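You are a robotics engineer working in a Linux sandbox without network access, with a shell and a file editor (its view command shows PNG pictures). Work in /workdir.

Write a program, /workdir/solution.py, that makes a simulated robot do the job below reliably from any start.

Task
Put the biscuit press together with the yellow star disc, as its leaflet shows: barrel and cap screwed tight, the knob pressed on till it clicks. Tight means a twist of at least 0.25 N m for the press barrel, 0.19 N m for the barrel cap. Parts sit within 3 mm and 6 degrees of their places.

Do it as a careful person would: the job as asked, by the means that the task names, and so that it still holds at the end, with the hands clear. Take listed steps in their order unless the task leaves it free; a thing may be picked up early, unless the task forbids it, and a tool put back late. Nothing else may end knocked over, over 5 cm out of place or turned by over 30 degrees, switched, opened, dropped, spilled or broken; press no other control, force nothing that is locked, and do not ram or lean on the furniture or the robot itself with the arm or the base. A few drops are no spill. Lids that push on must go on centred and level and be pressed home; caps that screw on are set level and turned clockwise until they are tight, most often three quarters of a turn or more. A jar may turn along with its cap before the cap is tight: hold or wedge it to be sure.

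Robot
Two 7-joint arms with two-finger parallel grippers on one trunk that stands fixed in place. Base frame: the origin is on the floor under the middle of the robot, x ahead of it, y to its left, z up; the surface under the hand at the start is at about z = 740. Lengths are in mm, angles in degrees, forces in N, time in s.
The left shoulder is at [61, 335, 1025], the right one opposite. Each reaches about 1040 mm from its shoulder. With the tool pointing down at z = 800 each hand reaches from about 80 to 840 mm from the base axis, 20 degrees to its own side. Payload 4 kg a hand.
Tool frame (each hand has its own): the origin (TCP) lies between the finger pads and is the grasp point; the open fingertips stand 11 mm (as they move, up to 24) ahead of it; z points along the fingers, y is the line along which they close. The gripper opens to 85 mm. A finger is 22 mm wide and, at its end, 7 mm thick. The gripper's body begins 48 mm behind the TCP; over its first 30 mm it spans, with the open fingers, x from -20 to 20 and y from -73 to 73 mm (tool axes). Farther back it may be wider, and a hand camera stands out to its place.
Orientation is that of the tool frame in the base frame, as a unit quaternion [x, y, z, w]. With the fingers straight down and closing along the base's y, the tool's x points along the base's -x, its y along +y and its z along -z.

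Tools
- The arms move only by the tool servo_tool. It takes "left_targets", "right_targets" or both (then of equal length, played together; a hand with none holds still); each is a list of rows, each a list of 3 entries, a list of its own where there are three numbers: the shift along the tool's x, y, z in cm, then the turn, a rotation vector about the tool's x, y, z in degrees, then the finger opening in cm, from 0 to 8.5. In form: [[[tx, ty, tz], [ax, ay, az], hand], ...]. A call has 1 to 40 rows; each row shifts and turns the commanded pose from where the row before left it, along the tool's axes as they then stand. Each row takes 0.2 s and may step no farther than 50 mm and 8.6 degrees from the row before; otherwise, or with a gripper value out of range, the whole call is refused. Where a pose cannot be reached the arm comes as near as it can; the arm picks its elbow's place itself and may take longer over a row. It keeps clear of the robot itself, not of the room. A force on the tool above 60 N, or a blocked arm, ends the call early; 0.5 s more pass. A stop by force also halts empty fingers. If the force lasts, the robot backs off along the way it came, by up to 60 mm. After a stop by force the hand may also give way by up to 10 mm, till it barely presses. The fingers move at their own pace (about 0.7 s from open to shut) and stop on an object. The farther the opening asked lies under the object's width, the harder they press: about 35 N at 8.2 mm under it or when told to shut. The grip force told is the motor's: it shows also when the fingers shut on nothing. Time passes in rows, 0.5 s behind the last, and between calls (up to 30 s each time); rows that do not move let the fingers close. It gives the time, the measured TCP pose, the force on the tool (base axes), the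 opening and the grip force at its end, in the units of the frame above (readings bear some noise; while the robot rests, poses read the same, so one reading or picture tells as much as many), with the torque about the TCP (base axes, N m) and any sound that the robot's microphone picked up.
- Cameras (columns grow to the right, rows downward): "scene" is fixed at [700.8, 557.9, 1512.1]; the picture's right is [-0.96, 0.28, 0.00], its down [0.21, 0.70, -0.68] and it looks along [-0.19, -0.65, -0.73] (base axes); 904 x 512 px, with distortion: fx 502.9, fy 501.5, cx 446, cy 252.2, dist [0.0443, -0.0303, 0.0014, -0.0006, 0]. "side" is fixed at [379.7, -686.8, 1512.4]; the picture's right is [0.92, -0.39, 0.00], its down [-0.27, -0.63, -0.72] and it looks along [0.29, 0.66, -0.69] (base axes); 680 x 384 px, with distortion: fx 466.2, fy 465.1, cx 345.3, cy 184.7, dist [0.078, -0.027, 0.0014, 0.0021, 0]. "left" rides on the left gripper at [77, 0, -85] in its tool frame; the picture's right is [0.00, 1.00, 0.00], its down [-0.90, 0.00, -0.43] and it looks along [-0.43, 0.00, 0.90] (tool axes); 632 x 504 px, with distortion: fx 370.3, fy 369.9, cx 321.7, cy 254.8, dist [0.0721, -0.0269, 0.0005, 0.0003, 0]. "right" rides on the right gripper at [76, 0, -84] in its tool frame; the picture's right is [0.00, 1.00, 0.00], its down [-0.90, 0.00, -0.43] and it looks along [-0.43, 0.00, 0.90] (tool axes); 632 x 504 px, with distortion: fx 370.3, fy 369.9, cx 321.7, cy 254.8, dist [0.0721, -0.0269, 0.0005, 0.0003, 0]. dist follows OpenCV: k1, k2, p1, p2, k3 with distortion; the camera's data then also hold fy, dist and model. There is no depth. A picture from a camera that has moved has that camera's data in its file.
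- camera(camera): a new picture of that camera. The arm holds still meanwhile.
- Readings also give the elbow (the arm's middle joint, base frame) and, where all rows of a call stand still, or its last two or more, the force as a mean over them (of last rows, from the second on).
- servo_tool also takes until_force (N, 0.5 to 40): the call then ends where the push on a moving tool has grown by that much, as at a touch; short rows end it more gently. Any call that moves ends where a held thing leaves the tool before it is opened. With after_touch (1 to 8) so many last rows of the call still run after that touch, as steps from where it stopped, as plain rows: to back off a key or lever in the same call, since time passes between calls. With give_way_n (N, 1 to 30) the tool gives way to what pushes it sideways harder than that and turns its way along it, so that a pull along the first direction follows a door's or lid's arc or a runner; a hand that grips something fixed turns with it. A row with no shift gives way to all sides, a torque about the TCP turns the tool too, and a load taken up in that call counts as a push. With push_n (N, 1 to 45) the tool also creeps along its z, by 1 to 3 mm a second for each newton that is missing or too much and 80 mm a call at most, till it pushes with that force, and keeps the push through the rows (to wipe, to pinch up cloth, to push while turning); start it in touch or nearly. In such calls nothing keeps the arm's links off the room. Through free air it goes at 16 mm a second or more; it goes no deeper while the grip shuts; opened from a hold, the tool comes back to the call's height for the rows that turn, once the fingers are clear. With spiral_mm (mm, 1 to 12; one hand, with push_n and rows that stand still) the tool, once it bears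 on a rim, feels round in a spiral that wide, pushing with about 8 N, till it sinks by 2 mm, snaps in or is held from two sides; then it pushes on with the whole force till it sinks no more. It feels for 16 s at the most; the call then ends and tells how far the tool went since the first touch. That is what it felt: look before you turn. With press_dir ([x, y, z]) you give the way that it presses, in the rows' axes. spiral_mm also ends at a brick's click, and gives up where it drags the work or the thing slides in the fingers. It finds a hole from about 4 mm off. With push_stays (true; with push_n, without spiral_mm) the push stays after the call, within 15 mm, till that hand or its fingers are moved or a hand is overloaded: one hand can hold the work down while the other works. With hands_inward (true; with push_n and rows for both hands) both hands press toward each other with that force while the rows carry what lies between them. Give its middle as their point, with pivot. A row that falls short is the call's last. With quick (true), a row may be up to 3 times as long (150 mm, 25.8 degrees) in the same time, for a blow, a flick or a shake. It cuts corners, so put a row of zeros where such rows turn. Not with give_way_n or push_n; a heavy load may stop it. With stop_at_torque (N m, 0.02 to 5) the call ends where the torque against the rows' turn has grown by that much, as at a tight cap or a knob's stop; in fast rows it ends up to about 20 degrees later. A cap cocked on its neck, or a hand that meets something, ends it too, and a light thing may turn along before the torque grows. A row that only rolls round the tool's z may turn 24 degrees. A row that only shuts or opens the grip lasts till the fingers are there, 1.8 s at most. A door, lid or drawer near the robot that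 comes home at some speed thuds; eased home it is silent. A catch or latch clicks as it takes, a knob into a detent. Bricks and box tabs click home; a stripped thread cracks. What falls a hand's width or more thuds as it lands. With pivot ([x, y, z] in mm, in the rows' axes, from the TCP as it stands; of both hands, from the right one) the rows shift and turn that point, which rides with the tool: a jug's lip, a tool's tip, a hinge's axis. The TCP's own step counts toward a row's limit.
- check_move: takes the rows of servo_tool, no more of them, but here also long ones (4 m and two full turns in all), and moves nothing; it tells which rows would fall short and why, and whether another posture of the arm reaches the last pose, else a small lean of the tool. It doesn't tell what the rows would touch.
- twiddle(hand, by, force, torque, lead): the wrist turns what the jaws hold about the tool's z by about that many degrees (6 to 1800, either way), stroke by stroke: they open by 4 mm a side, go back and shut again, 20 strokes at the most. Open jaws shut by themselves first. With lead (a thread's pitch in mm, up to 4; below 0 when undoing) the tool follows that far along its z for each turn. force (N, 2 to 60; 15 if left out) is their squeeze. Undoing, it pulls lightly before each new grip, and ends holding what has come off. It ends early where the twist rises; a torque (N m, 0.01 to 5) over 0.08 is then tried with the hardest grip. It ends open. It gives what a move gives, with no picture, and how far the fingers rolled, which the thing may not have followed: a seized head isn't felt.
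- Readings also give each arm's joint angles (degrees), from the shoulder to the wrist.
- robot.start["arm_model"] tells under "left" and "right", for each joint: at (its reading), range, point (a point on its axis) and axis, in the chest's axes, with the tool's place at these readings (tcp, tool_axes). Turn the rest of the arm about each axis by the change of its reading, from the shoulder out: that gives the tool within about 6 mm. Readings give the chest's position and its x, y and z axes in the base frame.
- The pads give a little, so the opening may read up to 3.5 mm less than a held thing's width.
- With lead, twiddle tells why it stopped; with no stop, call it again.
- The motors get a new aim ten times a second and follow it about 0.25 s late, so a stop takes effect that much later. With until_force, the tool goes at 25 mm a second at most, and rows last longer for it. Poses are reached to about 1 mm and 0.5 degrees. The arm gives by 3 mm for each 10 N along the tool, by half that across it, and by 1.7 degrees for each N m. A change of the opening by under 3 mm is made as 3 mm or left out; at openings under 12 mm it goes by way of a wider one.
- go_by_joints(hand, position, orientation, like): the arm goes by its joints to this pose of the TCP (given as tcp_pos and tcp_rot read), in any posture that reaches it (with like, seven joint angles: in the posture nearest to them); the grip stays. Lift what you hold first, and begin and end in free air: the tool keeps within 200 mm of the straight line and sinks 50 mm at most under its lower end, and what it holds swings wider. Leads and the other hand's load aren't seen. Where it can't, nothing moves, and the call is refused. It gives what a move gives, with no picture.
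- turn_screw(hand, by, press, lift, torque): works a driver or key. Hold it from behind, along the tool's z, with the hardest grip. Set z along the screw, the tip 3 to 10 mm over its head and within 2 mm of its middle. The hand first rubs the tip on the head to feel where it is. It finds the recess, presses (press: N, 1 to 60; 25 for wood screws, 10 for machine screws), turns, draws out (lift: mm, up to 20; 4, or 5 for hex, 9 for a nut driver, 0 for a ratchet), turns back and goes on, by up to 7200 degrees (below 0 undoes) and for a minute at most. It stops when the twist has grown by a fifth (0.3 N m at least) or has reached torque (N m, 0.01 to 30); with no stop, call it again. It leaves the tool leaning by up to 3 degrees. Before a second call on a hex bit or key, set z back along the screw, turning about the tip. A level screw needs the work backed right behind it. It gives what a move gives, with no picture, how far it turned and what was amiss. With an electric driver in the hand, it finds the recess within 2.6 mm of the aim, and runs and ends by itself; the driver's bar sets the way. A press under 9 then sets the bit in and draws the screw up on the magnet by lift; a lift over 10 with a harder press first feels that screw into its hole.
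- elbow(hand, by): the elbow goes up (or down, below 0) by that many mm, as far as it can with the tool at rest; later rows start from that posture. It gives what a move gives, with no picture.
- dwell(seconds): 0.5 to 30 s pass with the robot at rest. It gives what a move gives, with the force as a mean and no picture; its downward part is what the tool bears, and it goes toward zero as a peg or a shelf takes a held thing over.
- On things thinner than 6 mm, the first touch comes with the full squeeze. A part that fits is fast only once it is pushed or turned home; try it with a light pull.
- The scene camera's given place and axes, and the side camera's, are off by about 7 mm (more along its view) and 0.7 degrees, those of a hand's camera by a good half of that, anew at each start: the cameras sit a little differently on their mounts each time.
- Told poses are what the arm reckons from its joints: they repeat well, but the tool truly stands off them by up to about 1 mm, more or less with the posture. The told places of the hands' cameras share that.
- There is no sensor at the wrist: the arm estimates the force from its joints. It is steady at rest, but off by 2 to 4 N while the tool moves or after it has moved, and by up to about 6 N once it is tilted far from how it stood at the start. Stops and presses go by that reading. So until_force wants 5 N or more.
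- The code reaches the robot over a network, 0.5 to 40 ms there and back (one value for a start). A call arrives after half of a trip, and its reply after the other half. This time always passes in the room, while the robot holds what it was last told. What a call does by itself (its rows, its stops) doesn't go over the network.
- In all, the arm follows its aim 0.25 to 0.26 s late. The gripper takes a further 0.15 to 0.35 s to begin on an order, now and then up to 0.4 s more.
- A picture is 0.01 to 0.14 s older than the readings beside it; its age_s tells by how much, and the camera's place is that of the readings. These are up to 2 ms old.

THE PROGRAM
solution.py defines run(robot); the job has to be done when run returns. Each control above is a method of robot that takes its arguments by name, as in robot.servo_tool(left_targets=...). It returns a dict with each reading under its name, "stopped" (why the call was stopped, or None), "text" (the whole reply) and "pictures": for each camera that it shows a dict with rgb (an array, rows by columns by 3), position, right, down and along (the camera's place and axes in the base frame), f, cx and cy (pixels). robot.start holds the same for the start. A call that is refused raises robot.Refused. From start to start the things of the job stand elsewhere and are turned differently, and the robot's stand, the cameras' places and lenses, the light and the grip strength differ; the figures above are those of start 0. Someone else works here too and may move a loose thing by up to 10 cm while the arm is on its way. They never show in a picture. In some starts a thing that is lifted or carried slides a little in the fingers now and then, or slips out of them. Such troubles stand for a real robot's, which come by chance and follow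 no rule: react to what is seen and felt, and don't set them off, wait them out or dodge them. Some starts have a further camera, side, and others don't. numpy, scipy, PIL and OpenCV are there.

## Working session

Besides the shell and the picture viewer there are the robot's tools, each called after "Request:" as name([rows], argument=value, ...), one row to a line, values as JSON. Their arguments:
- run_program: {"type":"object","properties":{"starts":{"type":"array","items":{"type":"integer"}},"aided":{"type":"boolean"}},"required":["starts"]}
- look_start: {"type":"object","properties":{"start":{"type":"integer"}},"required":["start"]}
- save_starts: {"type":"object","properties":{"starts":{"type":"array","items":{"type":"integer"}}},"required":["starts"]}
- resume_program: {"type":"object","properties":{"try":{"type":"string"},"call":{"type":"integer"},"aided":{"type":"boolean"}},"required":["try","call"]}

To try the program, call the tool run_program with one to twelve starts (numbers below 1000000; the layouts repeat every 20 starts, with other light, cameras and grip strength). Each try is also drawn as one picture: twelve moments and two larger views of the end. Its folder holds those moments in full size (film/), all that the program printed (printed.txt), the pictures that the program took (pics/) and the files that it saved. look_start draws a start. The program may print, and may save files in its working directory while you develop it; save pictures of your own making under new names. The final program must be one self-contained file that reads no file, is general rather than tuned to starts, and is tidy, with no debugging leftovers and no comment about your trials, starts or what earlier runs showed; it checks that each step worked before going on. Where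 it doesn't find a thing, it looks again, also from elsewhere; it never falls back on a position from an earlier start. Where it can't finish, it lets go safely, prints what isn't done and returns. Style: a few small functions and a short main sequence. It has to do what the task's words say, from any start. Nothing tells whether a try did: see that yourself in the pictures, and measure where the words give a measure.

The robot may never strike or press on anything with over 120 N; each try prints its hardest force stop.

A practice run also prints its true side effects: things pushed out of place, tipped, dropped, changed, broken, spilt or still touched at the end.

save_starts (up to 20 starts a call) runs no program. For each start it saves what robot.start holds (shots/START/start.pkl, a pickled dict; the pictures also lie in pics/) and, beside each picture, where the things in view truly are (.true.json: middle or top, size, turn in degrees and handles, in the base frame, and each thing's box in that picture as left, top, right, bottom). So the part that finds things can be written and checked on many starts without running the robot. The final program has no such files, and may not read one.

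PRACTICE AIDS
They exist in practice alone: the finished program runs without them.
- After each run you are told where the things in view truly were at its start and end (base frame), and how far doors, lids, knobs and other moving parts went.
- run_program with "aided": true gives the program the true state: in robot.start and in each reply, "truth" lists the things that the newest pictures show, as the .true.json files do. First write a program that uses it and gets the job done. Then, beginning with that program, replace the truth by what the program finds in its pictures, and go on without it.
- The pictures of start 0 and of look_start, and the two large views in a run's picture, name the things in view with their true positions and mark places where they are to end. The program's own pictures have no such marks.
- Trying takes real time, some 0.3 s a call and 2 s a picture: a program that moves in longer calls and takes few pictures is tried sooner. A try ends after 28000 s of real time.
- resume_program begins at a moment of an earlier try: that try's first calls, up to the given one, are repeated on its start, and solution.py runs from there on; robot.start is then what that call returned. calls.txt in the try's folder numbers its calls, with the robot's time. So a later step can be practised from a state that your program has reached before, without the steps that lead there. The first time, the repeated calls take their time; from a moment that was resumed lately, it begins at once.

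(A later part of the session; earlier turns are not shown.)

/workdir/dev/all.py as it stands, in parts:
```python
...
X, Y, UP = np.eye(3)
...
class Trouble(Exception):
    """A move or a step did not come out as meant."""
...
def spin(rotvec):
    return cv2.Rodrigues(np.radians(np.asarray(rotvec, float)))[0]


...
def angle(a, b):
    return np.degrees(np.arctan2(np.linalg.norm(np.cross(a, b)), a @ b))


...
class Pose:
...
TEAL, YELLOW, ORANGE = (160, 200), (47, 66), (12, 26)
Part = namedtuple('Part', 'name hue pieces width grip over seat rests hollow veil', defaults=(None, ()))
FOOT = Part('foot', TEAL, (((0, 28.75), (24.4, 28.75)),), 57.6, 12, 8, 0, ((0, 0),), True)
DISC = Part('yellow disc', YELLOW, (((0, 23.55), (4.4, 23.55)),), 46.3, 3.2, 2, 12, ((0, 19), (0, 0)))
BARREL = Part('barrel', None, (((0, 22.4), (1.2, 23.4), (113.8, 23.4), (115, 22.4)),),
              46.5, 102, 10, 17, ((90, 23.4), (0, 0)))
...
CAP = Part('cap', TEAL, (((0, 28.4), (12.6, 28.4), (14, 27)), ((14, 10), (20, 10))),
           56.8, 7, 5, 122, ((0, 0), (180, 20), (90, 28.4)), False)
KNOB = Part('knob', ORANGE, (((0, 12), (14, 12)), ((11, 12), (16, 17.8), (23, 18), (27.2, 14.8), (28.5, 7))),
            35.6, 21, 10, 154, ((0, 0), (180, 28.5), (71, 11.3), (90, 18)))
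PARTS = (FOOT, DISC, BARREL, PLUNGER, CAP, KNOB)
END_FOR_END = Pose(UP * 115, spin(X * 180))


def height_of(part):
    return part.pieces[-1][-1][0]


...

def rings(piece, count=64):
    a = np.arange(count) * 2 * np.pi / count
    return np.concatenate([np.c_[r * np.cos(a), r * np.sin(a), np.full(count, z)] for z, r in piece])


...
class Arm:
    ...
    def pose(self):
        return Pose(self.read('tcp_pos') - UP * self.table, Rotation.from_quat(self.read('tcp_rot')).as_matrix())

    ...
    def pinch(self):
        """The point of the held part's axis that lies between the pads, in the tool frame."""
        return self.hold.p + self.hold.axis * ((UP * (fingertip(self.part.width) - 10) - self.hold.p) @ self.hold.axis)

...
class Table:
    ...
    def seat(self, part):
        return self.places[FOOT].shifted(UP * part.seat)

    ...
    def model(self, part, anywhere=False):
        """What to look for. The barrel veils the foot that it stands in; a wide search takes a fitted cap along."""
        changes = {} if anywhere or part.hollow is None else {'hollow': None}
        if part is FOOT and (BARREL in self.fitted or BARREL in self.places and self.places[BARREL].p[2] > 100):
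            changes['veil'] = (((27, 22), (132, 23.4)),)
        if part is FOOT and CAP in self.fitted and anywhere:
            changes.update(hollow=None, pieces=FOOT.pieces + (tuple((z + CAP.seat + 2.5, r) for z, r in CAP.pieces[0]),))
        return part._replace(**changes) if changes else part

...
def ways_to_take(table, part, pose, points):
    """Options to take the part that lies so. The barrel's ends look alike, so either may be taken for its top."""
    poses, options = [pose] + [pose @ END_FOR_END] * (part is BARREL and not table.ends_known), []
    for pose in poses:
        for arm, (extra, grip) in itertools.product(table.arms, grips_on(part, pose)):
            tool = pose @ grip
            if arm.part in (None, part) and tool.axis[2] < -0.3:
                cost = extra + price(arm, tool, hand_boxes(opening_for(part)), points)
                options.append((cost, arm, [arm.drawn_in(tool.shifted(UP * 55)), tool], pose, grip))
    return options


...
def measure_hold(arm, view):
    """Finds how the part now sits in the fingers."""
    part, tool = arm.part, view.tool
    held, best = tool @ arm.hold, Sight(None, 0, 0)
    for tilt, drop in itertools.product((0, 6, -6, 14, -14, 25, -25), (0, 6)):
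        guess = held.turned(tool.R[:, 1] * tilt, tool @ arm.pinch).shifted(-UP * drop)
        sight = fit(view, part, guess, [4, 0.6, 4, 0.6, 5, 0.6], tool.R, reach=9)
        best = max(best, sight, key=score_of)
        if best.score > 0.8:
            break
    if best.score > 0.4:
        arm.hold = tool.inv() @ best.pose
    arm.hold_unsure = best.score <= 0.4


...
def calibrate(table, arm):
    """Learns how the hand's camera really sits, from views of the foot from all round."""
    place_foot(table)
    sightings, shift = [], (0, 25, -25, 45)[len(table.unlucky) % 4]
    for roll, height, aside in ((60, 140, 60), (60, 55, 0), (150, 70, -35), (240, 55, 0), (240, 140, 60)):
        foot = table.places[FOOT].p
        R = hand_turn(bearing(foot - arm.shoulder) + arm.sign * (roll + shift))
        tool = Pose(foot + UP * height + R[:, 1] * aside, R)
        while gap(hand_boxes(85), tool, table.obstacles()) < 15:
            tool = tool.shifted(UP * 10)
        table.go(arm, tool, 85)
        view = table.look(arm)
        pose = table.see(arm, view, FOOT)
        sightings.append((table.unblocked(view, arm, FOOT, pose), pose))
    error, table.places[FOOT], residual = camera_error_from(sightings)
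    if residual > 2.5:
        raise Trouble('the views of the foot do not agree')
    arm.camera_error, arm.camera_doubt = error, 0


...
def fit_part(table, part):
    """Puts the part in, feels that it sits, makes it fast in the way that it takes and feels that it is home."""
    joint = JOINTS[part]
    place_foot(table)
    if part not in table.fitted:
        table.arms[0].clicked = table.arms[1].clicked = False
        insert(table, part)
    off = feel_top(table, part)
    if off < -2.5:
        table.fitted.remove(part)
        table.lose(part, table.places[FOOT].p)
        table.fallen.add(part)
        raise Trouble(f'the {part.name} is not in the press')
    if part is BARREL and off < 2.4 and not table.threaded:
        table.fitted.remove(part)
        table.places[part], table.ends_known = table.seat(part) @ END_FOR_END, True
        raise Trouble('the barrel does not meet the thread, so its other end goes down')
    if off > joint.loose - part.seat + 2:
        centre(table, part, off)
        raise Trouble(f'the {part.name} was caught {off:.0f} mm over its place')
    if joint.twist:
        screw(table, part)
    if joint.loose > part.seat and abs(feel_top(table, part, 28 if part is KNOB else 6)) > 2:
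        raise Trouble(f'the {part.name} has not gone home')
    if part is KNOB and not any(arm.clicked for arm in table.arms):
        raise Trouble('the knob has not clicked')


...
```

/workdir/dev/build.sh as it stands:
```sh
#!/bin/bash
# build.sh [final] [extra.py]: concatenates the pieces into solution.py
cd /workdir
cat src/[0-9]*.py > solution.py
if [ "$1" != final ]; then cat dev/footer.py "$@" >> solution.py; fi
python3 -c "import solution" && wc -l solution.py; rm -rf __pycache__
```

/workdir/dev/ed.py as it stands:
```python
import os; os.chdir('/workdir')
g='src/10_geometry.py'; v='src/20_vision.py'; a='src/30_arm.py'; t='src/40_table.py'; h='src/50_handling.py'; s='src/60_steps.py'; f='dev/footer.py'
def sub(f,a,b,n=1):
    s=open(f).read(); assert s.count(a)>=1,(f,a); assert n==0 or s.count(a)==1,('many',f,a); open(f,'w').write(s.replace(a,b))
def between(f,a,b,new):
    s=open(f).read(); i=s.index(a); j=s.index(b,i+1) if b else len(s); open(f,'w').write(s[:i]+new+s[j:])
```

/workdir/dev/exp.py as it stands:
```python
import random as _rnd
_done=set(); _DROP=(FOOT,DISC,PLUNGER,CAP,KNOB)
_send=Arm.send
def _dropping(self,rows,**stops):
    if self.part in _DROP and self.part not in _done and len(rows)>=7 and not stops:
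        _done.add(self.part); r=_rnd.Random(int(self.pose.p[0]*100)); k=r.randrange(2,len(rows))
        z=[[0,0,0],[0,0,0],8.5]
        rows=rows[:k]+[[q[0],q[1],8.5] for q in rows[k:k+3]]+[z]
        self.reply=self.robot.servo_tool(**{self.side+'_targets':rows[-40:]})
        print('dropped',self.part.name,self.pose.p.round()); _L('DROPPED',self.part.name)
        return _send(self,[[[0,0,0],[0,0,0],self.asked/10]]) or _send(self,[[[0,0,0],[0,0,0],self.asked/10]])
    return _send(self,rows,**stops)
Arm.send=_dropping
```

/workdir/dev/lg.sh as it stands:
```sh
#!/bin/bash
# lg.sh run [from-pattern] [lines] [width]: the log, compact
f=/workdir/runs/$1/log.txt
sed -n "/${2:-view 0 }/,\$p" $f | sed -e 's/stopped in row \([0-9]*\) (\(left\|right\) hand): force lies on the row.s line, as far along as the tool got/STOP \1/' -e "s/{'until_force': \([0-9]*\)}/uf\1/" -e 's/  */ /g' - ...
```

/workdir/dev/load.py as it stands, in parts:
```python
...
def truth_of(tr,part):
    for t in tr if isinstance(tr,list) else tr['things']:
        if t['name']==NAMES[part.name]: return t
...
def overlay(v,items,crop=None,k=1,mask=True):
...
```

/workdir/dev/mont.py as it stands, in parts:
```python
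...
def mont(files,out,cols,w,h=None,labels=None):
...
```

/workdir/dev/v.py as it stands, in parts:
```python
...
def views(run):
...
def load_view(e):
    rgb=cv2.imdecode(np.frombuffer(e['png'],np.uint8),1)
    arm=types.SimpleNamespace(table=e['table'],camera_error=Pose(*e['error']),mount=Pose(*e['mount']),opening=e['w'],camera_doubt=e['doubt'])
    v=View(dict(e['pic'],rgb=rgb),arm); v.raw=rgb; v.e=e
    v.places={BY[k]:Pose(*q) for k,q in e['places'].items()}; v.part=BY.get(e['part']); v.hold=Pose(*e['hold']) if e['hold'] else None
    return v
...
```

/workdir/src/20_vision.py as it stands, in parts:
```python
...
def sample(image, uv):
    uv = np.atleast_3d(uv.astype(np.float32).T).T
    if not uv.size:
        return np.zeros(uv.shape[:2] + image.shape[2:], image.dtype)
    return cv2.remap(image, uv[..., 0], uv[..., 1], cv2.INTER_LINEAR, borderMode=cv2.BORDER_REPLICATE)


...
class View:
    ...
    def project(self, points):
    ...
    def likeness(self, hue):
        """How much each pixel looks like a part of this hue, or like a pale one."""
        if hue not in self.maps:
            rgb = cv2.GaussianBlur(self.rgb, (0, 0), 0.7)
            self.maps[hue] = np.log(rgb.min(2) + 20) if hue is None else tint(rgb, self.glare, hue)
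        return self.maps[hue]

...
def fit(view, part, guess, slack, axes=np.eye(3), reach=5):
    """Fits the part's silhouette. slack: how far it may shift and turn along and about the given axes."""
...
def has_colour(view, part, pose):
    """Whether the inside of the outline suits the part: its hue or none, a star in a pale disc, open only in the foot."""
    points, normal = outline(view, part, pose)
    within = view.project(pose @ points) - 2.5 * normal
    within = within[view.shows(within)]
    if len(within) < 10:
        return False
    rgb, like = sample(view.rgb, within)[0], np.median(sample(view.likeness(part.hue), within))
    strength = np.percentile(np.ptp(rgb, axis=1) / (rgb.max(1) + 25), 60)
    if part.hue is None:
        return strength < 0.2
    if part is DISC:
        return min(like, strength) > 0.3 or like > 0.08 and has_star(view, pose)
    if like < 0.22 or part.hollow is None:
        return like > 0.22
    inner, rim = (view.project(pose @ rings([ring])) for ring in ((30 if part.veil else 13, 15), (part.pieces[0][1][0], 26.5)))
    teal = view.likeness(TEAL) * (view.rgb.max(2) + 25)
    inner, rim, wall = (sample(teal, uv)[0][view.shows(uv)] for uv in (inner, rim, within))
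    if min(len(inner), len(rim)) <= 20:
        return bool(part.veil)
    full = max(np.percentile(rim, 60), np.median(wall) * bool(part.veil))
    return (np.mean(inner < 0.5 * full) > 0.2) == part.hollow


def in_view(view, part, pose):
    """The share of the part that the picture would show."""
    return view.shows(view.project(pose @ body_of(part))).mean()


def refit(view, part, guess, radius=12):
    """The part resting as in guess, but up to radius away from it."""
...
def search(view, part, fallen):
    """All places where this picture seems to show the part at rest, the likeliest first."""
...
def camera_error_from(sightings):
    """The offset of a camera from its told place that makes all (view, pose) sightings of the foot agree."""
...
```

```bash
cd /workdir; for s in 143 145 144 147; do echo == $s; grep -B7 "TROUBLE.*slipped" runs/046_start$s/log.txt | grep "servo\|TROUBLE\|measure_hold [a-z]" | sed -e 's/  */ /g' -e 's/ J \[.*ez [0-9]*//' | cut -c1-190 | grep -B2 TROUBLE; done
```

```text
== 143
 74.9 c29 . R servo 3 [ 665. -208.1 49.3] yaw -140 lean 0.3 w 57.2 F [-0.7, 1.1, -2.2] 
 76.7 c31 . R servo 16 [ 595.3 -144.8 100.9] yaw -129 lean 0.3 w 48.8 F [2.8, -1.0, -2.3] stopped in row 6 (right hand): the held thing left the tool; the commanded pose is now the measured 
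 76.7 c31 TROUBLE in set_down the foot slipped out of the fingers
--
 482.6 c281 . R servo 3 [ 754.3 -209.3 46.6] yaw -20 lean 8.0 w 56.8 F [1.4, 0.2, -4.3] 
 484.6 c283 . R servo 15 [ 673.1 -148.3 115. ] yaw -45 lean 6.4 w 46.0 F [1.7, -1.1, -1.2] stopped in row 6 (right hand): the held thing left the tool; the commanded pose is now the measured
 484.6 c283 TROUBLE in insert the cap slipped out of the fingers
--
 683.9 c388 . R servo 3 [520.1 -73.5 58.8] yaw -130 lean 7.8 w 35.2 F [2.2, 0.4, 0.0] 
 685.7 c390 . R servo 8 [486.5 -15.2 194.6] yaw -110 lean 7.5 w 26.8 F [0.9, -0.2, -2.8] heard: thud | stopped in row 7 (right hand): the held thing left the tool; the commanded pose is now 
 685.7 c390 TROUBLE in insert the knob slipped out of the fingers
--
 714.1 c412 . L servo 3 [525.8 61. 48.9] yaw -140 lean 45.0 w 35.6 F [0.8, 0.0, -1.8] 
 721.0 c414 . L servo 27 [556.9 12. 75. ] yaw 127 lean 44.0 w 26.8 F [0.2, 0.9, 0.0] stopped in row 15 (left hand): the held thing left the tool; the commanded pose is now the measured one
 721.0 c414 TROUBLE in set_down the knob slipped out of the fingers
--
 749.1 c435 . R servo 3 [470.2 -36.1 50.6] yaw 140 lean 44.6 w 35.2 F [2.5, 2.0, -2.1] 
 758.6 c437 . R servo 27 [598.6 3.6 53.5] yaw -60 lean 45.8 w 24.4 F [1.1, -1.9, -2.4] stopped in row 27 (right hand): the held thing left the tool; the commanded pose is now the measured on
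 758.6 c437 TROUBLE in set_down the knob slipped out of the fingers
== 145
 156.4 c97 . R servo 3 [ 540. -165.8 57.3] yaw -30 lean 41.9 w 46.8 F [0.1, 1.0, 0.2] 
 160.5 c99 . R servo 16 [559.8 127.9 164.1] yaw -30 lean 48.0 w 38.0 F [0.6, -0.7, 2.4] stopped in row 16 (right hand): the held thing left the tool; the commanded pose is now the measured o
 160.5 c99 TROUBLE in insert the barrel slipped out of the fingers
--
 241.7 c143 . L servo 3 [ 441. -180.8 56.8] yaw 40 lean 42.2 w 46.0 F [0.1, 2.3, 0.4] 
 245.2 c145 . L servo 17 [564.5 -85.9 156.8] yaw 44 lean 34.2 w 37.2 F [-0.5, -0.8, -1.8] stopped in row 15 (left hand): the held thing left the tool; the commanded pose is now the measured 
 245.2 c145 TROUBLE in insert the barrel slipped out of the fingers
--
 317.2 c197 . R servo 3 [597.3 27.4 153.8] yaw 120 lean 35.1 w 46.8 F [0.6, 1.2, 0.0] 
 327.8 c199 . R servo 36 [438. 141.5 73.5] yaw -40 lean 55.0 w 37.5 F [0.4, 2.0, 2.3] heard: thud | stopped in row 35 (right hand): the held thing left the tool; the commanded pose is now th
 327.8 c199 TROUBLE in set_down the barrel slipped out of the fingers
== 144
 137.5 c81 . R servo 1 [ 721.4 -247.4 41.5] yaw -180 lean 7.9 w 46.8 F [-3.1, 3.2, -0.4] 
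 138.9 c82 . R servo 3 [ 721.3 -248.1 67. ] yaw -180 lean 7.9 w 37.2 F [2.1, 3.2, -1.8] stopped in row 3 (right hand): the held thing left the tool; the commanded pose is now the measured on
 138.9 c82 TROUBLE in pick the yellow disc slipped out of the fingers
== 147
 64.3 c29 . R servo 3 [645.1 33.2 47.1] yaw -150 lean 0.2 w 58.1 F [0.2, -0.6, -0.7] 
 67.0 c31 . R servo 14 [400.3 78.9 98.3] yaw -100 lean 0.3 w 49.2 F [0.7, -0.6, 0.1] stopped in row 11 (right hand): the held thing left the tool; the commanded pose is now the measured one
 67.0 c31 TROUBLE in set_down the foot slipped out of the fingers
```

```bash
cd /workdir; dev/lg.sh 046_start153 '> insert knob' 62 230 | sed -e 's/ J \[.*ez [0-9]*//' | grep -v " view \| choose " | cut -c1-210
```

```text
 619.3 c333 > insert knob
 619.3 c333 > pick knob
 622.0 c335 . L 8 [688.8 -44.2 87.4] yaw 130 lean 7.9 w 62.6 F [-1.1, -0.6, -0.3] 
 622.0 c336 = see knob [692.2 -43.9 0. ] score 1.00 share 1.00 err [0.2 1.1 0.2] true [692.0, -45.0, 754.0] tilt 0 yaw -115.0
 623.1 c337 . L 2 [691.3 -41.9 60.8] yaw 130 lean 8.1 w 62.6 F [-0.5, 0.0, 1.0] 
 625.1 c338 . L 7 uf10 [691.3 -43.2 34.3] yaw 130 lean 8.0 w 62.6 F [-0.7, -0.8, 0.8] 
 626.0 c339 . L 2 [691.3 -43. 34. ] yaw 130 lean 8.0 w 62.6 F [-0.7, -0.6, 0.6] 
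 626.0 c340 = see knob [691.9 -43.7 0. ] score 0.95 share 1.00 err [-0.1 1.3 0.2] true [692.0, -45.0, 754.0] tilt 0 yaw -115.0
 627.5 c341 . L 1 [691.4 -43. 34.1] yaw 130 lean 8.0 w 35.7 F [-0.7, -0.4, 0.9] 
 628.3 c342 . L 1 [691.4 -43. 34.1] yaw 130 lean 8.0 w 35.7 F [-0.7, -0.7, 1.0] 
 629.4 c343 . L 3 [691.3 -42.4 59. ] yaw 130 lean 8.0 w 35.7 F [-1.0, -0.2, 0.0] 
 632.1 c345 . L 10 [522.3 63.3 223.6] yaw 120 lean 8.1 w 35.7 F [-1.3, 1.3, 0.5] 
 632.1 c346 > measure_hold 
 632.1 c346 = measure_hold knob moved [-0.3 0.9 5.8] (underside [-7.7 0.9 3.3]) turned [ 0.1 -21.5 0. ] scores 0.69 0.72 0.70 0.70 0.73 0.73 0.65 0.69 0.73 0.75 0.17 0.38 0.74 0.75 err [-1.4 4.3 -5.9] true [523
 632.1 c346 = see foot [483.6 -1.2 0. ] score 0.96 share 0.72 err [0.6 1.8 0.2] true [483.0, -3.0, 752.0] tilt 0 yaw -150.0
 633.7 c347 . L 4 [480.6 7.3 213. ] yaw 120 lean 29.3 w 35.7 F [-0.2, -1.1, 0.7] 
 634.9 c348 . L 3 uf10 [480.4 6.2 205.5] yaw 120 lean 29.3 w 35.7 F [-1.8, -1.9, 1.4] 
 637.2 c349 . L 13 uf6 [480.6 5.6 198.5] yaw 120 lean 29.5 w 35.7 F [-1.6, -2.4, 1.8] STOP 9
 638.7 c350 . L 8 uf6 [480.9 5.3 198.6] yaw 120 lean 29.5 w 35.7 F [-0.9, -1.4, 2.1] STOP 5
 639.7 c351 . L 2 [480. 5.7 205.1] yaw 120 lean 29.5 w 35.7 F [-0.7, -1.4, -1.0] 
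 640.6 c352 . L 2 uf10 [480.6 6.7 204.8] yaw 120 lean 29.5 w 35.7 F [-1.0, -1.0, -0.7] 
 642.8 c353 . L 13 uf6 [481.2 6.8 198.1] yaw 120 lean 29.5 w 35.7 F [-1.3, 0.2, 1.7] STOP 8
 644.2 c354 . L 8 uf6 [480.7 6.8 198.2] yaw 120 lean 29.8 w 35.7 F [-1.3, -0.5, 1.9] STOP 5
 645.1 c355 . L 2 [480.4 7.1 205. ] yaw 120 lean 29.4 w 35.7 F [-1.0, -0.4, 0.4] 
 646.1 c356 . L 2 uf10 [481.4 6.8 204.4] yaw 120 lean 29.3 w 35.7 F [-1.5, -0.6, 0.8] 
 647.0 c357 . L 2 [481.4 6.8 204.6] yaw 120 lean 29.4 w 35.7 F [-1.5, -0.7, 0.6] 
 648.0 c358 . L 2 [481.8 7.6 204.6] yaw 120 lean 29.4 w 35.7 F [-0.7, -0.9, 1.5] 
 650.3 c359 . L 13 uf6 [482.1 7.3 198.1] yaw 120 lean 29.7 w 35.7 F [-1.6, 0.4, 2.4] STOP 9
 651.8 c360 . L 9 uf6 [481.9 7.4 198.1] yaw 120 lean 29.6 w 35.7 F [-1.0, -0.9, 1.9] STOP 5
 652.8 c361 . L 2 [481.5 7.5 205.3] yaw 120 lean 29.6 w 35.7 F [-0.8, -1.9, -0.3] 
 653.7 c362 . L 2 uf10 [480.9 7.9 204.2] yaw 120 lean 28.9 w 35.7 F [-1.8, -0.8, 0.3] 
 654.6 c363 . L 2 [481. 7.9 205.4] yaw 120 lean 29.0 w 35.7 F [-0.9, -0.6, -0.4] 
 655.6 c364 . L 2 [479.9 8.5 205.3] yaw 120 lean 29.0 w 35.7 F [-1.4, 0.0, -0.5] 
 656.5 c365 . L 2 [480.6 6.9 205.2] yaw 120 lean 28.9 w 35.7 F [-1.5, 0.3, 0.2] 
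 657.5 c366 . L 2 [480. 8.1 205.2] yaw 120 lean 29.0 w 35.7 F [-1.4, 0.1, 0.7] 
 659.7 c367 . L 13 uf6 [480.8 8. 197.5] yaw 120 lean 28.9 w 35.7 F [-1.3, -0.1, 2.3] STOP 9
 661.2 c368 . L 8 uf6 [480.7 7.9 197.5] yaw 120 lean 29.2 w 35.7 F [-0.9, 0.1, 2.8] STOP 5
 662.1 c369 . L 2 [480.2 8.2 205.3] yaw 120 lean 29.2 w 35.7 F [0.2, -0.4, 0.4] 
 663.1 c370 . L 2 uf10 [478.7 6.7 205. ] yaw 120 lean 29.5 w 35.7 F [-0.6, -0.3, 0.1] 
 664.0 c371 . L 2 [478.7 6.8 204.7] yaw 120 lean 29.5 w 35.7 F [-0.5, -0.5, 0.3] 
 664.9 c372 . L 2 [479. 7.8 204.6] yaw 120 lean 29.5 w 35.7 F [-0.5, -0.9, 0.5] 
 667.3 c373 . L 13 uf6 [479.7 7.6 197.7] yaw 120 lean 29.7 w 35.7 F [-2.0, -0.5, 2.0] STOP 9
 668.7 c374 . L 8 uf6 [480. 7.7 197.7] yaw 120 lean 29.3 w 35.7 F [-1.4, -1.3, 0.2] STOP 4
 669.7 c375 . L 2 [479.7 7.9 205. ] yaw 120 lean 29.3 w 35.7 F [-1.3, -0.1, 0.2] 
 670.6 c376 . L 2 uf10 [478.3 5.9 204.9] yaw 120 lean 29.6 w 35.7 F [-2.6, -0.5, 0.5] 
 673.0 c377 . L 13 uf6 [478.6 5.9 198. ] yaw 120 lean 29.8 w 35.7 F [-1.7, -0.5, 1.4] STOP 10
 674.4 c378 . L 8 uf6 [478.9 5.7 198. ] yaw 120 lean 29.3 w 35.7 F [-2.2, -0.8, 1.4] STOP 4
 675.4 c379 . L 2 [478.4 5.8 204.9] yaw 120 lean 29.4 w 35.7 F [-1.6, -0.7, 0.4] 
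 676.3 c380 . L 2 uf10 [480. 5.3 204.5] yaw 120 lean 29.3 w 35.7 F [-2.2, 0.0, 0.6] 
 677.2 c381 . L 2 [480. 5.3 204.8] yaw 120 lean 29.4 w 35.7 F [-1.9, 0.0, 0.8] 
 679.5 c382 . L 13 uf6 [480.7 4.4 198.9] yaw 120 lean 29.3 w 35.7 F [-1.2, -1.0, 2.2] STOP 9
 681.0 c383 . L 9 uf6 [480. 4.9 198.6] yaw 120 lean 29.6 w 35.7 F [-0.6, -1.0, 1.5] STOP 5
 681.9 c384 . L 2 [479.9 4.8 204.9] yaw 120 lean 29.2 w 35.7 F [-0.6, -0.1, 0.5] 
 682.9 c385 . L 2 uf10 [481.9 5.7 204.9] yaw 120 lean 29.9 w 35.7 F [-1.3, 0.5, 2.2] 
 685.4 c386 . L 13 uf6 [482.1 5.6 198.9] yaw 120 lean 30.3 w 35.7 F [0.1, 0.2, 2.5] STOP 10
 687.0 c387 . L 9 uf6 [482.1 5.6 198.9] yaw 120 lean 29.9 w 35.7 F [-0.9, -0.9, 2.0] STOP 5
 687.9 c388 . L 2 [481.8 6.1 205.1] yaw 120 lean 29.5 w 35.7 F [-1.1, 0.0, 0.0] 
```

```bash
cd /workdir; grep -h "camera_error_from" runs/04[3-6]*/log.txt | awk '{print $NF}' | sort -n | awk '{a[NR]=$1} END{print NR, a[int(NR*.5)], a[int(NR*.9)], a[NR-3],a[NR-2],a[NR-1],a[NR]}'; dev/lg.sh 046_start148 '> calibrate' 75 230 | grep "see\|camera_err\|TROUBLE" | cut -c1-200
```

```text
56 0.53 0.68 0.74 0.76 19.23 39.51
 65.5 c26 = see foot [580.1 64.6 -0. ] score 1.00 share 1.00 err [-2.9 -4.4 0.2] true [583.0, 69.0, 752.0] tilt 0 yaw 6.0
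 69.3 c30 = see foot [580.5 65.7 -0. ] score 1.00 share 1.00 err [-2.5 -3.3 0.2] true [583.0, 69.0, 752.0] tilt 0 yaw 6.0
 91.9 c45 = see foot [459.3 67.1 0. ] score 0.98 share 1.00 err [-1.7 3.1 0.2] true [461.0, 64.0, 752.0] tilt 0 yaw 16.0
 93.5 c47 = see foot [463.7 138.3 -0. ] score 0.98 share 0.68 err [-3.3 0.3 0.2] true [467.0, 138.0, 752.0] tilt 0 yaw 22.0
 98.0 c49 = see foot [463.2 143.8 -0. ] score 1.00 share 1.00 err [-4.8 -3.2 0.2] true [468.0, 147.0, 752.0] tilt 0 yaw 22.0
 102.6 c52 = see foot [470.1 141.4 -0. ] score 1.00 share 1.00 err [ 2.1 -5.6 0.2] true [468.0, 147.0, 752.0] tilt 0 yaw 22.0
 104.4 c54 = see foot [470. 141.8 -0. ] score 1.00 share 1.00 err [ 2. -5.2 0.2] true [468.0, 147.0, 752.0] tilt 0 yaw 22.0
 104.4 c54 = camera_error_from [-1.8 2.2 0. ] [-0.21, 0.35, -0.04] foot [466.9 140.3 0. ] res 19.23
 104.4 c54 TROUBLE in calibrate the views of the foot do not agree
 116.9 c61 = see foot [466.1 142.5 0. ] score 1.00 share 1.00 err [-1.9 -4.5 0.2] true [468.0, 147.0, 752.0] tilt 0 yaw 22.0
 119.8 c64 = see foot [466.2 143.7 -0. ] score 0.99 share 1.00 err [-1.8 -3.3 0.2] true [468.0, 147.0, 752.0] tilt 0 yaw 22.0
```

```bash
cd /workdir; grep "measure_hold knob" runs/046_start153/log.txt | cut -c1-330; grep -h "= measure_hold" runs/04[3-6]*/log.txt | sed -e 's/  */ /g' | python3 -c "
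import sys,re
for l in sys.stdin:
    m=re.search(r'measure_hold (.*?) moved (\[.*?\]).*turned (\[.*?\]) scores (.*?)( err (.*))?$',l.strip())
    sc=[float(x) for x in m[4].split()]
    t=[float(x) for x in m[3][1:-1].split()]
    if max(sc)<0.8 or max(map(abs,t))>3: print(m[1],m[2],m[3],'first %.2f max %.2f'%(sc[0],max(sc)),m[6])
"; n=$(grep "632.1 c346.*view" runs/046_start153/log.txt | awk '{print $4}'); echo $n; cd dev; python3 - <<E
from v import *
e=pickle.load(open('/workdir/runs/046_start153/views.pkl','rb'))[$n]
v=load_view(e); arm=types.SimpleNamespace(part=v.part,hold=v.hold); arm.pinch=Arm.pinch.fget(arm)
a=overlay(v,[(KNOB,v.tool@v.hold)],30,3); measure_hold(arm,v); b=overlay(v,[(KNOB,v.tool@arm.hold)],30,3)
L=cv2.cvtColor(np.uint8((v.likeness(ORANGE)*500).clip(0,255)),cv2.COLOR_GRAY2BGR)
mont.mont([v.raw[...,::-1],a,b,L],'/workdir/dev/m1.png',4,450,400,[0,1,2,3])
E
```

```text
 632.1 c346      = measure_hold knob moved [-0.3  0.9  5.8] (underside [-7.7  0.9  3.3]) turned [  0.1 -21.5   0. ] scores 0.69 0.72 0.70 0.70 0.73 0.73 0.65 0.69 0.73 0.75 0.17 0.38 0.74 0.75 err [-1.4  4.3 -5.9] true [523.0, 61.0, 944.0] tilt 0 yaw -125.0
 795.9 c461        = measure_hold knob moved [1.4 1.1 0.3] (underside [1.5 1.1 0.3]) turned [-0.1  0.3 -0.1] scores 0.89 err [-1.4  0.2 -0.1] true [580.0, 100.0, 782.0] tilt 3 yaw 76.0
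 818.4 c479      = measure_hold knob moved [1.8 1.1 0.7] (underside [1.5 1.1 0.7]) turned [-0.1 -0.7  0. ] scores 0.89 err [ 0.   1.9 -1. ] true [480.0, 65.0, 943.0] tilt 0 yaw 111.0
barrel [-0.1 0.5 0.3] [-0.1 -0.5 0.1] first 0.76 max 0.76 [1.7 1.6 0. ] true [394.0, -65.0, 850.0] tilt 180 yaw -126.0
barrel [-1.1 0.3 -2.3] [-0.3 -1.4 0.3] first 0.57 max 0.57 [0.3 0.8 0.2] true [310.0, 4.0, 852.0] tilt 0 yaw -78.0
plunger [ 1.1 -0.4 -2.2] [ 0.1 -1.4 -0.2] first 0.76 max 0.76 [-0.7 -0.2 1.3] true [420.0, 140.0, 839.0] tilt 0 yaw -20.0
plunger [ 1.2 -0.6 -2.5] [0.1 0.1 0. ] first 0.75 max 0.75 [ 0.8 -0.1 1.7] true [331.0, 13.0, 971.0] tilt 0 yaw -30.0
knob [-1.9 -0.5 0.9] [ 0. -2.9 -0. ] first 0.73 max 0.74 [ 2.9 -3. -1.6] true [599.0, 81.0, 782.0] tilt 1 yaw 85.0
knob [ 0.2 -0.4 0.5] [0.1 0.4 0. ] first 0.78 max 0.79 [ 0.6 -0.4 -0.7] true [465.0, 46.0, 943.0] tilt 1 yaw 148.0
barrel [0.6 0.8 0.4] [-0.3 -0.3 0.3] first 0.76 max 0.76 [-0.2 -0.6 -0.2] true [477.0, 93.0, 850.0] tilt 180 yaw 143.0
barrel [-0.8 -0.7 -1.2] [-0.1 -0.6 0.2] first 0.58 max 0.58 [ 0.2 -0.3 -0.7] true [382.0, -3.0, 853.0] tilt 0 yaw -176.0
plunger [-0.2 0.1 -1.1] [0.1 0.5 0.2] first 0.76 max 0.76 [ 0.2 0.6 -0.5] true [500.0, -40.0, 842.0] tilt 1 yaw 177.0
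barrel [0.5 0.9 0.3] [ 0.3 -0.3 -0.3] first 0.69 max 0.69 [0.1 2.3 0.4] true [398.0, -47.0, 851.0] tilt 1 yaw -126.0
barrel [-2.8 0.5 -0.2] [-0.2 1.7 0.2] first 0.70 max 0.75 [ 1.3 -0.6 1.4] true [387.0, 20.0, 851.0] tilt 0 yaw 143.0
barrel [1.6 0. 1.2] [ 0.1 0.1 -0.1] first 0.75 max 0.75 [ 0.6 -1. -0.5] true [480.0, 17.0, 826.0] tilt 1 yaw 143.0
plunger [ -8.5 -0.2 -10.1] [-0.1 7.2 -0.2] first 0.41 max 0.48 [-0.9 2.4 -4.5] true [583.0, -107.0, 842.0] tilt 7 yaw -177.0
knob [ 0.1 0.2 -0.2] [0. 3.8 0.1] first 0.92 max 0.92 [-0.9 1.2 -0.5] true [580.0, -41.0, 781.0] tilt 3 yaw -44.0
yellow disc [-2.3 0. 0.9] [-0. -1.2 -0. ] first 0.78 max 0.78 [ 0.8 -0.1 -1.1] true [401.0, -139.0, 770.0] tilt 2 yaw 20.0
barrel [ 0. -0.6 0.1] [-0.1 1.5 0.1] first 0.58 max 0.60 [-0.4 -0.8 1.7] true [309.0, 3.0, 851.0] tilt 1 yaw 142.0
plunger [-1.6 -0.1 -1.8] [-0.2 0.2 -0. ] first 0.78 max 0.78 [ 0.9 -0.6 2.4] true [461.0, 35.0, 970.0] tilt 0 yaw 144.0
knob [ 1.6 -0.5 1.3] [ 0.1 -3.2 -0. ] first 0.80 max 0.82 [-0.9 -3.3 -1.7] true [333.0, 29.0, 943.0] tilt 1 yaw -46.0
plunger [ 3.7 0.1 -3.3] [ 0. -3.6 -0. ] first 0.70 max 0.70 [-1.1 -0.9 1.8] true [400.0, 160.0, 838.0] tilt 2 yaw 47.0
barrel [-1. -0.1 1.7] [ 0.1 -2.3 -0.1] first 0.67 max 0.68 [ 1.9 -2.3 0.1] true [312.0, 28.0, 848.0] tilt 3 yaw 110.0
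plunger [-1.7 0.9 -1.2] [-0.1 2.3 -0.1] first 0.74 max 0.74 [-0.8 0.1 2.5] true [440.0, 141.0, 836.0] tilt 2 yaw -38.0
plunger [6. 1.1 0.3] [-0.1 -2.2 -0. ] first 0.76 max 0.79 [ 0.7 -1.4 -0.4] true [458.0, 39.0, 970.0] tilt 0 yaw -30.0
barrel [-1.7 0.5 -0.3] [-0.6 0.7 0.6] first 0.71 max 0.74 [0.3 0.1 1.4] true [342.0, 105.0, 851.0] tilt 1 yaw 143.0
barrel [-0.1 0. 0. ] [ 0. 0.1 -0.1] first 0.66 max 0.67 [0.7 0.2 1. ] true [434.0, 102.0, 827.0] tilt 1 yaw 143.0
plunger [ 1.6 0.1 -0.2] [0.2 0.2 0.3] first 0.71 max 0.71 [-0.9 0.4 -0. ] true [440.0, -20.0, 842.0] tilt 0 yaw 106.0
barrel [-0.5 1. 0.4] [ 0. -0.2 -0. ] first 0.71 max 0.71 [1.4 1.8 0.5] true [439.0, -86.0, 850.0] tilt 0 yaw -101.0
barrel [0.4 0.9 0. ] [-0.5 0.5 0.6] first 0.76 max 0.76 [0.2 0.2 0.4] true [417.0, 112.0, 850.0] tilt 179 yaw 134.0
plunger [1.2 1. 2.2] [ 0.2 -0.5 -0. ] first 0.74 max 0.76 [-0.2 1.2 0.1] true [474.0, -20.0, 967.0] tilt 0 yaw 73.0
yellow disc [ 0. -0.7 0. ] [ 1.8 0.9 -0. ] first 0.77 max 0.78 [ 0.4 -1.4 -0.8] true [544.0, -18.0, 793.0] tilt 3 yaw -8.0
barrel [-0.6 0.7 -0.4] [-0.6 -0.6 0.6] first 0.71 max 0.71 [1.5 1.2 0.2] true [390.0, -30.0, 849.0] tilt 0 yaw -112.0
knob [0.4 0.5 0. ] [-0.4 1.2 0. ] first 0.73 max 0.76 [-0.5 -0.5 0. ] true [525.0, 29.0, 943.0] tilt 0 yaw -73.0
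barrel [-2.1 -0.8 0.3] [ 0.4 1.4 -0.4] first 0.72 max 0.74 [ 0.5 -1.8 1.8] true [680.0, 84.0, 850.0] tilt 1 yaw 46.0
barrel [ 1.8 -0.1 0.8] [-0.2 0.1 0.2] first 0.72 max 0.76 [ 0.3 -2.3 0.4] true [603.0, 34.0, 826.0] tilt 0 yaw 46.0
barrel [-0.6 0.3 -0.2] [ 0.1 0. -0.1] first 0.71 max 0.71 [ 0.4 -0.8 0.9] true [303.0, 40.0, 850.0] tilt 1 yaw 135.0
barrel [-0.5 -0.7 -1.3] [ 0.1 -0.5 -0.1] first 0.51 max 0.51 [ 0.1 -0.5 -0.3] true [342.0, 37.0, 852.0] tilt 180 yaw -119.0
barrel [ 0.3 -0.8 0.5] [-0.1 -0.4 0.1] first 0.46 max 0.46 [ 0.7 -0.5 -0.3] true [342.0, 35.0, 851.0] tilt 0 yaw -122.0
plunger [ 8.3 0.6 -1.9] [ 0.2 -3.6 -0.1] first 0.79 max 0.81 [-1.9 3.7 -0.8] true [461.0, -21.0, 971.0] tilt 0 yaw -79.0
plunger [ 2.5 -0.2 -1.2] [-0.4 3.1 -0.2] first 0.82 max 0.82 [-1. -0.8 1.7] true [546.0, 23.0, 971.0] tilt 3 yaw -133.0
knob [-1.1 0. 1. ] [ 0.2 -0.4 0. ] first 0.79 max 0.79 [ 0.3 0.3 -1.6] true [517.0, -37.0, 944.0] tilt 0 yaw -123.0
plunger [ 1.1 -0. 0.9] [ 0.2 -1.2 0. ] first 0.74 max 0.79 [-0.3 -2.8 1. ] true [570.0, 23.0, 969.0] tilt 0 yaw 40.0
knob [1.1 0.1 0.2] [ 0.1 -0.3 -0. ] first 0.73 max 0.75 [ 0.3 -0.9 -0.4] true [540.0, -59.0, 943.0] tilt 0 yaw 118.0
barrel [-1.3 -0.2 -0.9] [-0. -0.1 0. ] first 0.79 max 0.79 [ 1.4 -0.3 0.2] true [478.0, 89.0, 851.0] tilt 180 yaw 143.0
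knob [-0.3 0.9 5.8] [ 0.1 -21.5 0. ] first 0.69 max 0.75 [-1.4 4.3 -5.9] true [523.0, 61.0, 944.0] tilt 0 yaw -125.0
barrel [-0.2 -0.2 0.3] [-0.2 -0.1 0.2] first 0.69 max 0.69 [ 1.1 -1.2 -0.3] true [395.0, 0.0, 851.0] tilt 180 yaw 120.0
48
```

View /workdir/dev/m1.png

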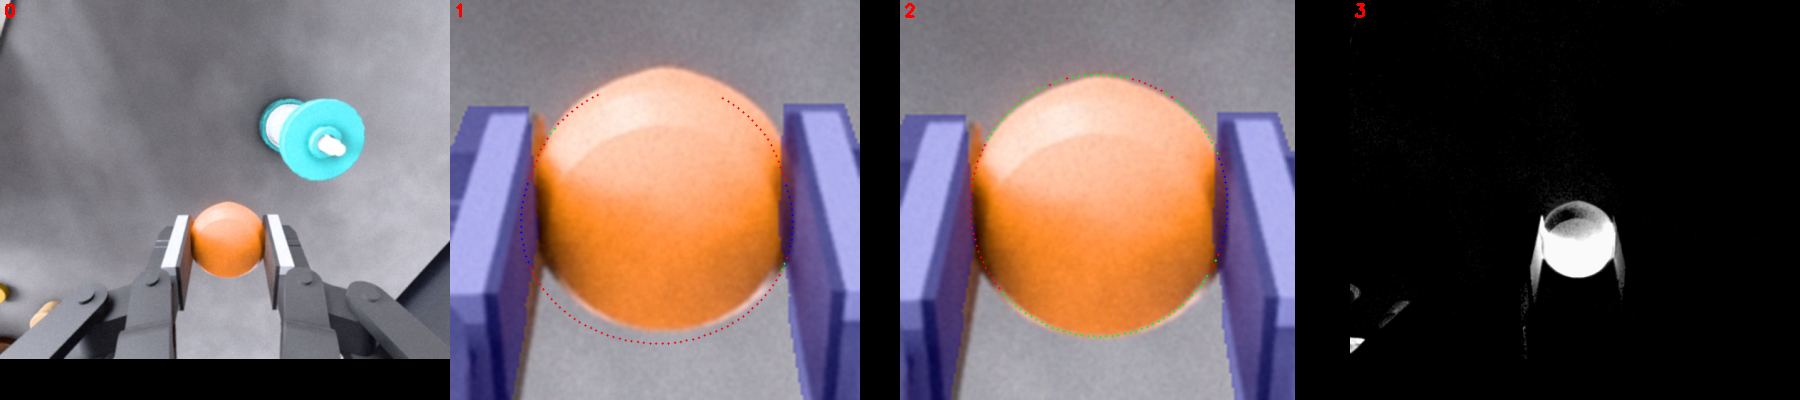

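```bash
cd /workdir/dev; export OMP_NUM_THREADS=1; python3 - <<'E'
from ed import *
sub(h,'''        best = max(best, sight, key=score_of)
''','''        best = max(best, sight._replace(score=sight.score - angle(sight.pose.axis, held.axis) / 150), key=score_of)
''')
E
python3 - <<'E'
from v import *
E=pickle.load(open('/workdir/runs/045_start140/views.pkl','rb')); ims=[];L=[]
for e in E[:60]:
    t=truth_of(e['truth'],FOOT) if e['truth'] else None
    if not t: continue
    v=load_view(e); c=np.array(t['centre'])-UP*740; u=v.project(c[None])[0]
    if 50<u[0]<580 and 50<u[1]<330 and (t['tilt']>10 or len(ims)<3):
        x,y=u.astype(int); r=int(55*370/np.linalg.norm(c-v.camera.p)); im=v.raw[max(y-r,0):y+r,max(x-r,0):x+r,::-1]
        if any(np.linalg.norm(v.camera.p-q)<40 for q in L): continue
        L.append(v.camera.p); ims.append(cv2.resize(im,(260,260),interpolation=cv2.INTER_CUBIC)); print(e['n'],t['tilt'],t['yaw'],end='; ')
mont.mont(ims[:18],'/workdir/dev/m1.png',6,260,260,list(range(18)))
E
```

```text
2 0 -86.0; 4 0 -86.0; 6 90 84.0; 7 90 84.0; 9 90 84.0; 11 90 84.0; 15 90 84.0; 16 90 84.0; 27 90 84.0; 29 90 84.0; 38 90 84.0; 41 90 84.0; 53 90 84.0; 
```

View /workdir/dev/m1.png

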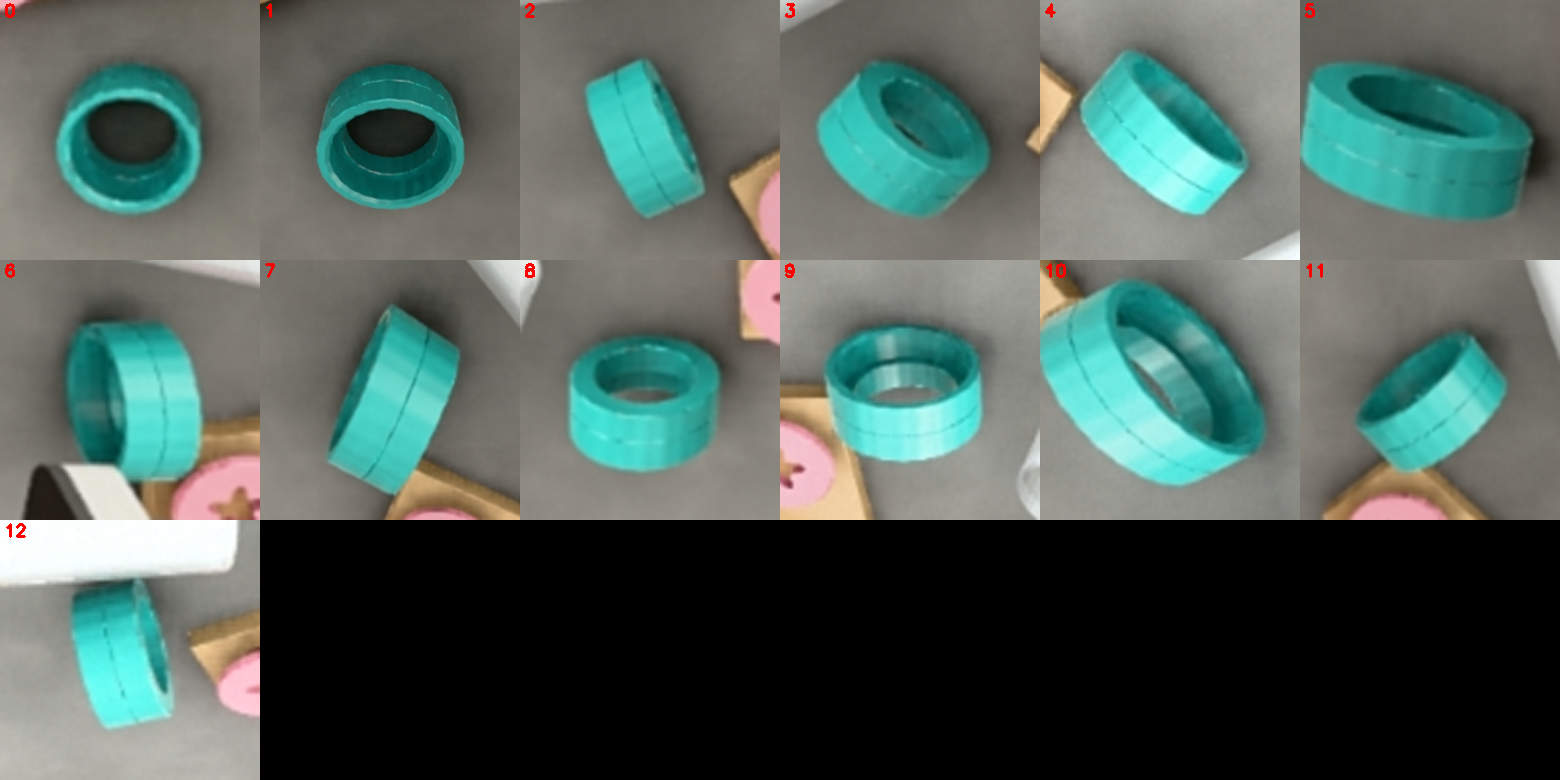

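```bash
cd /workdir/dev; export OMP_NUM_THREADS=1; cat > t28.py <<'E'
from v import *
import glob
def step(view,pose):
    inner, outer = (sample(view.rgb, view.project(pose @ rings([(24.4, r)])))[0].sum(1) for r in (21.5, 26.3))
    return np.percentile(np.abs(np.log((inner+30) / (outer+30))),[50,70])
out=[]
for run in sorted(glob.glob('/workdir/runs/04[3-6]_*')+glob.glob('/workdir/runs/03[0-6]_*')):
    try: E=pickle.load(open(run+'/views.pkl','rb'))
    except Exception: continue
    vals=[]
    for e in E:
        if not e['doubt'] or 'foot' not in e['places'] or e['fitted'] or e['part'] or e['w']<84: continue
        t=truth_of(e['truth'],FOOT) if e['truth'] else None
        v=load_view(e); p=v.places[FOOT]
        if not t or t['tilt']>3 or np.linalg.norm(p.p-v.camera.p)>290 or in_view(v,FOOT,p)<0.6: continue
        s=fit(v,FOOT,refit(v,FOOT,p,20).pose,[10,10,10,0,0,0])
        if s.score>0.8: vals.append(step(v,s.pose))
    if vals: out.append((np.median(vals,0),np.min(vals,0),len(vals),run[-12:]))
out.sort(key=lambda o:o[0][0]); print(len(out))
for o in out[:8]: print(o)
E=pickle.load(open('/workdir/runs/045_start140/views.pkl','rb'))
for n in (6,7,9,11,15,16,27,29,38,41):
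    v=load_view(E[n]); t=truth_of(E[n]['truth'],FOOT); c=np.array(t['centre'])-UP*740
    best=None
    for yaw in range(0,180,10):
        R=spin(UP*yaw)@spin(Y*90); s=refit(v,FOOT._replace(hollow=None),Pose(c-R[:,2]*12.2,R),10)
        if best is None or s.score>best.score: best=s
    p=fit(v,FOOT,best.pose,[10,10,10,5,5,5]).pose
    if p.axis@(v.camera.p-p.p)<0: p=p@Pose(UP*24.4,spin(X*180))
    print(n,'%.2f'%best.score,p.axis,'facing %.0f'%angle(p.axis,v.camera.p-p.p),step(v,p))
E
python3 t28.py
```

```text
67
(array([0.75, 1.1 ]), array([0.45, 0.66]), 12, '043_start135')
(array([0.8, 0.9]), array([0.71, 0.79]), 15, '031_start121')
(array([0.8 , 0.95]), array([0.65, 0.77]), 14, '044_start131')
(array([0.8 , 1.02]), array([0.62, 0.83]), 12, '032_start123')
(array([0.8 , 0.99]), array([0.6 , 0.77]), 10, '032_start122')
(array([0.81, 0.97]), array([0.7 , 0.83]), 14, '043_start131')
(array([0.82, 1.01]), array([0.62, 0.72]), 10, '030_start122')
(array([0.82, 1.01]), array([0.57, 0.74]), 10, '031_start122')
6 1.00 [ 0.99 -0.1   0.01] facing 79 [0.05 0.08]
7 1.00 [ 0.99 -0.11  0.02] facing 56 [0.05 0.09]
9 1.00 [-0.99  0.11  0.  ] facing 71 [0.23 0.39]
11 1.00 [ 0.99 -0.11  0.02] facing 65 [0.06 0.09]
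15 1.00 [-0.99  0.12  0.02] facing 67 [0.18 0.38]
16 0.98 [-0.99  0.11  0.01] facing 81 [0.21 0.28]
27 1.00 [ 0.99 -0.11  0.02] facing 53 [0.04 0.08]
29 1.00 [-0.99  0.1   0.02] facing 52 [0.17 0.3 ]
38 0.99 [-0.99  0.11  0.01] facing 56 [0.21 0.3 ]
41 1.00 [-0.99  0.11  0.01] facing 70 [0.24 0.42]
```

```bash
cd /workdir/dev; grep -n "END_FOR_END" ../src/*.py dev/*.py 2>/dev/null; python3 - <<'E'
from ed import *
sub(g,"57.6, 12, 8, 0, ((0, 0),), True)","57.6, 12, 8, 0, ((0, 0), (90, 28.75)), True)")
sub(g,"END_FOR_END = Pose(UP * 115, spin(X * 180))\n","")
sub(g,'''def rings(piece, count=64):''','''def end_for_end(part, pose):
    return pose @ Pose(UP * height_of(part), spin(X * 180))


def rings(piece, count=64):''')
sub(h,"[pose @ END_FOR_END]","[end_for_end(part, pose)]")
sub(s,"table.seat(part) @ END_FOR_END, True","end_for_end(part, table.seat(part)), True")
sub(v,'''    if like < 0.22 or part.hollow is None:''','''    if like < 0.22 or part.hollow is None or part.hollow and pose.axis[2] < 0.7:''')
sub(v,'''def in_view(view, part, pose):''','''def shows_underside(view, pose):
    """Whether the standing foot has its broad face up, which is flat where the other end falls away to the thread."""
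    inner, outer = (sample(view.rgb, view.project(pose @ rings([(height_of(FOOT), r)])))[0].sum(1) + 30 for r in (21.5, 26.3))
    return np.median(np.abs(np.log(inner / outer))) < 0.2


def in_view(view, part, pose):''')
sub(t,'''        if part is FOOT and CAP in self.fitted and anywhere:''','''        if part is FOOT and (self.fitted or part not in self.fallen):
            changes['rests'] = FOOT.rests[:1]
        if part is FOOT and CAP in self.fitted and anywhere:''')
sub(s,'''    error, table.places[FOOT], residual = camera_error_from(sightings)
''','''    if sum(shows_underside(*sighting) for sighting in sightings) > 2:
        table.places[FOOT], table.site = end_for_end(FOOT, pose), None
        raise Trouble('the foot stands upside down')
    error, table.places[FOOT], residual = camera_error_from(sightings)
''')
E
cp exp.py exp_drop.py
cat > exp_flip.py <<'E'
_pf=place_foot; _flipped=[]
def place_foot(table):
    if not _flipped:
        _flipped.append(1); table.places[FOOT]=end_for_end(FOOT,table.places[FOOT]); print('turning the foot over on purpose')
    return _pf(table)
_fp=fit_part
def fit_part(table,part):
    if part is BARREL: raise KeyboardInterrupt_('enough')
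    return _fp(table,part)
class KeyboardInterrupt_(Exception): pass
E
cd ..; dev/build.sh dev/exp_flip.py
```

```text
../src/10_geometry.py:102:END_FOR_END = Pose(UP * 115, spin(X * 180))
../src/50_handling.py:43:    poses, options = [pose] + [pose @ END_FOR_END] * (part is BARREL and not table.ends_known), []
../src/60_steps.py:252:        table.places[part], table.ends_known = table.seat(part) @ END_FOR_END, True
1505 solution.py
```

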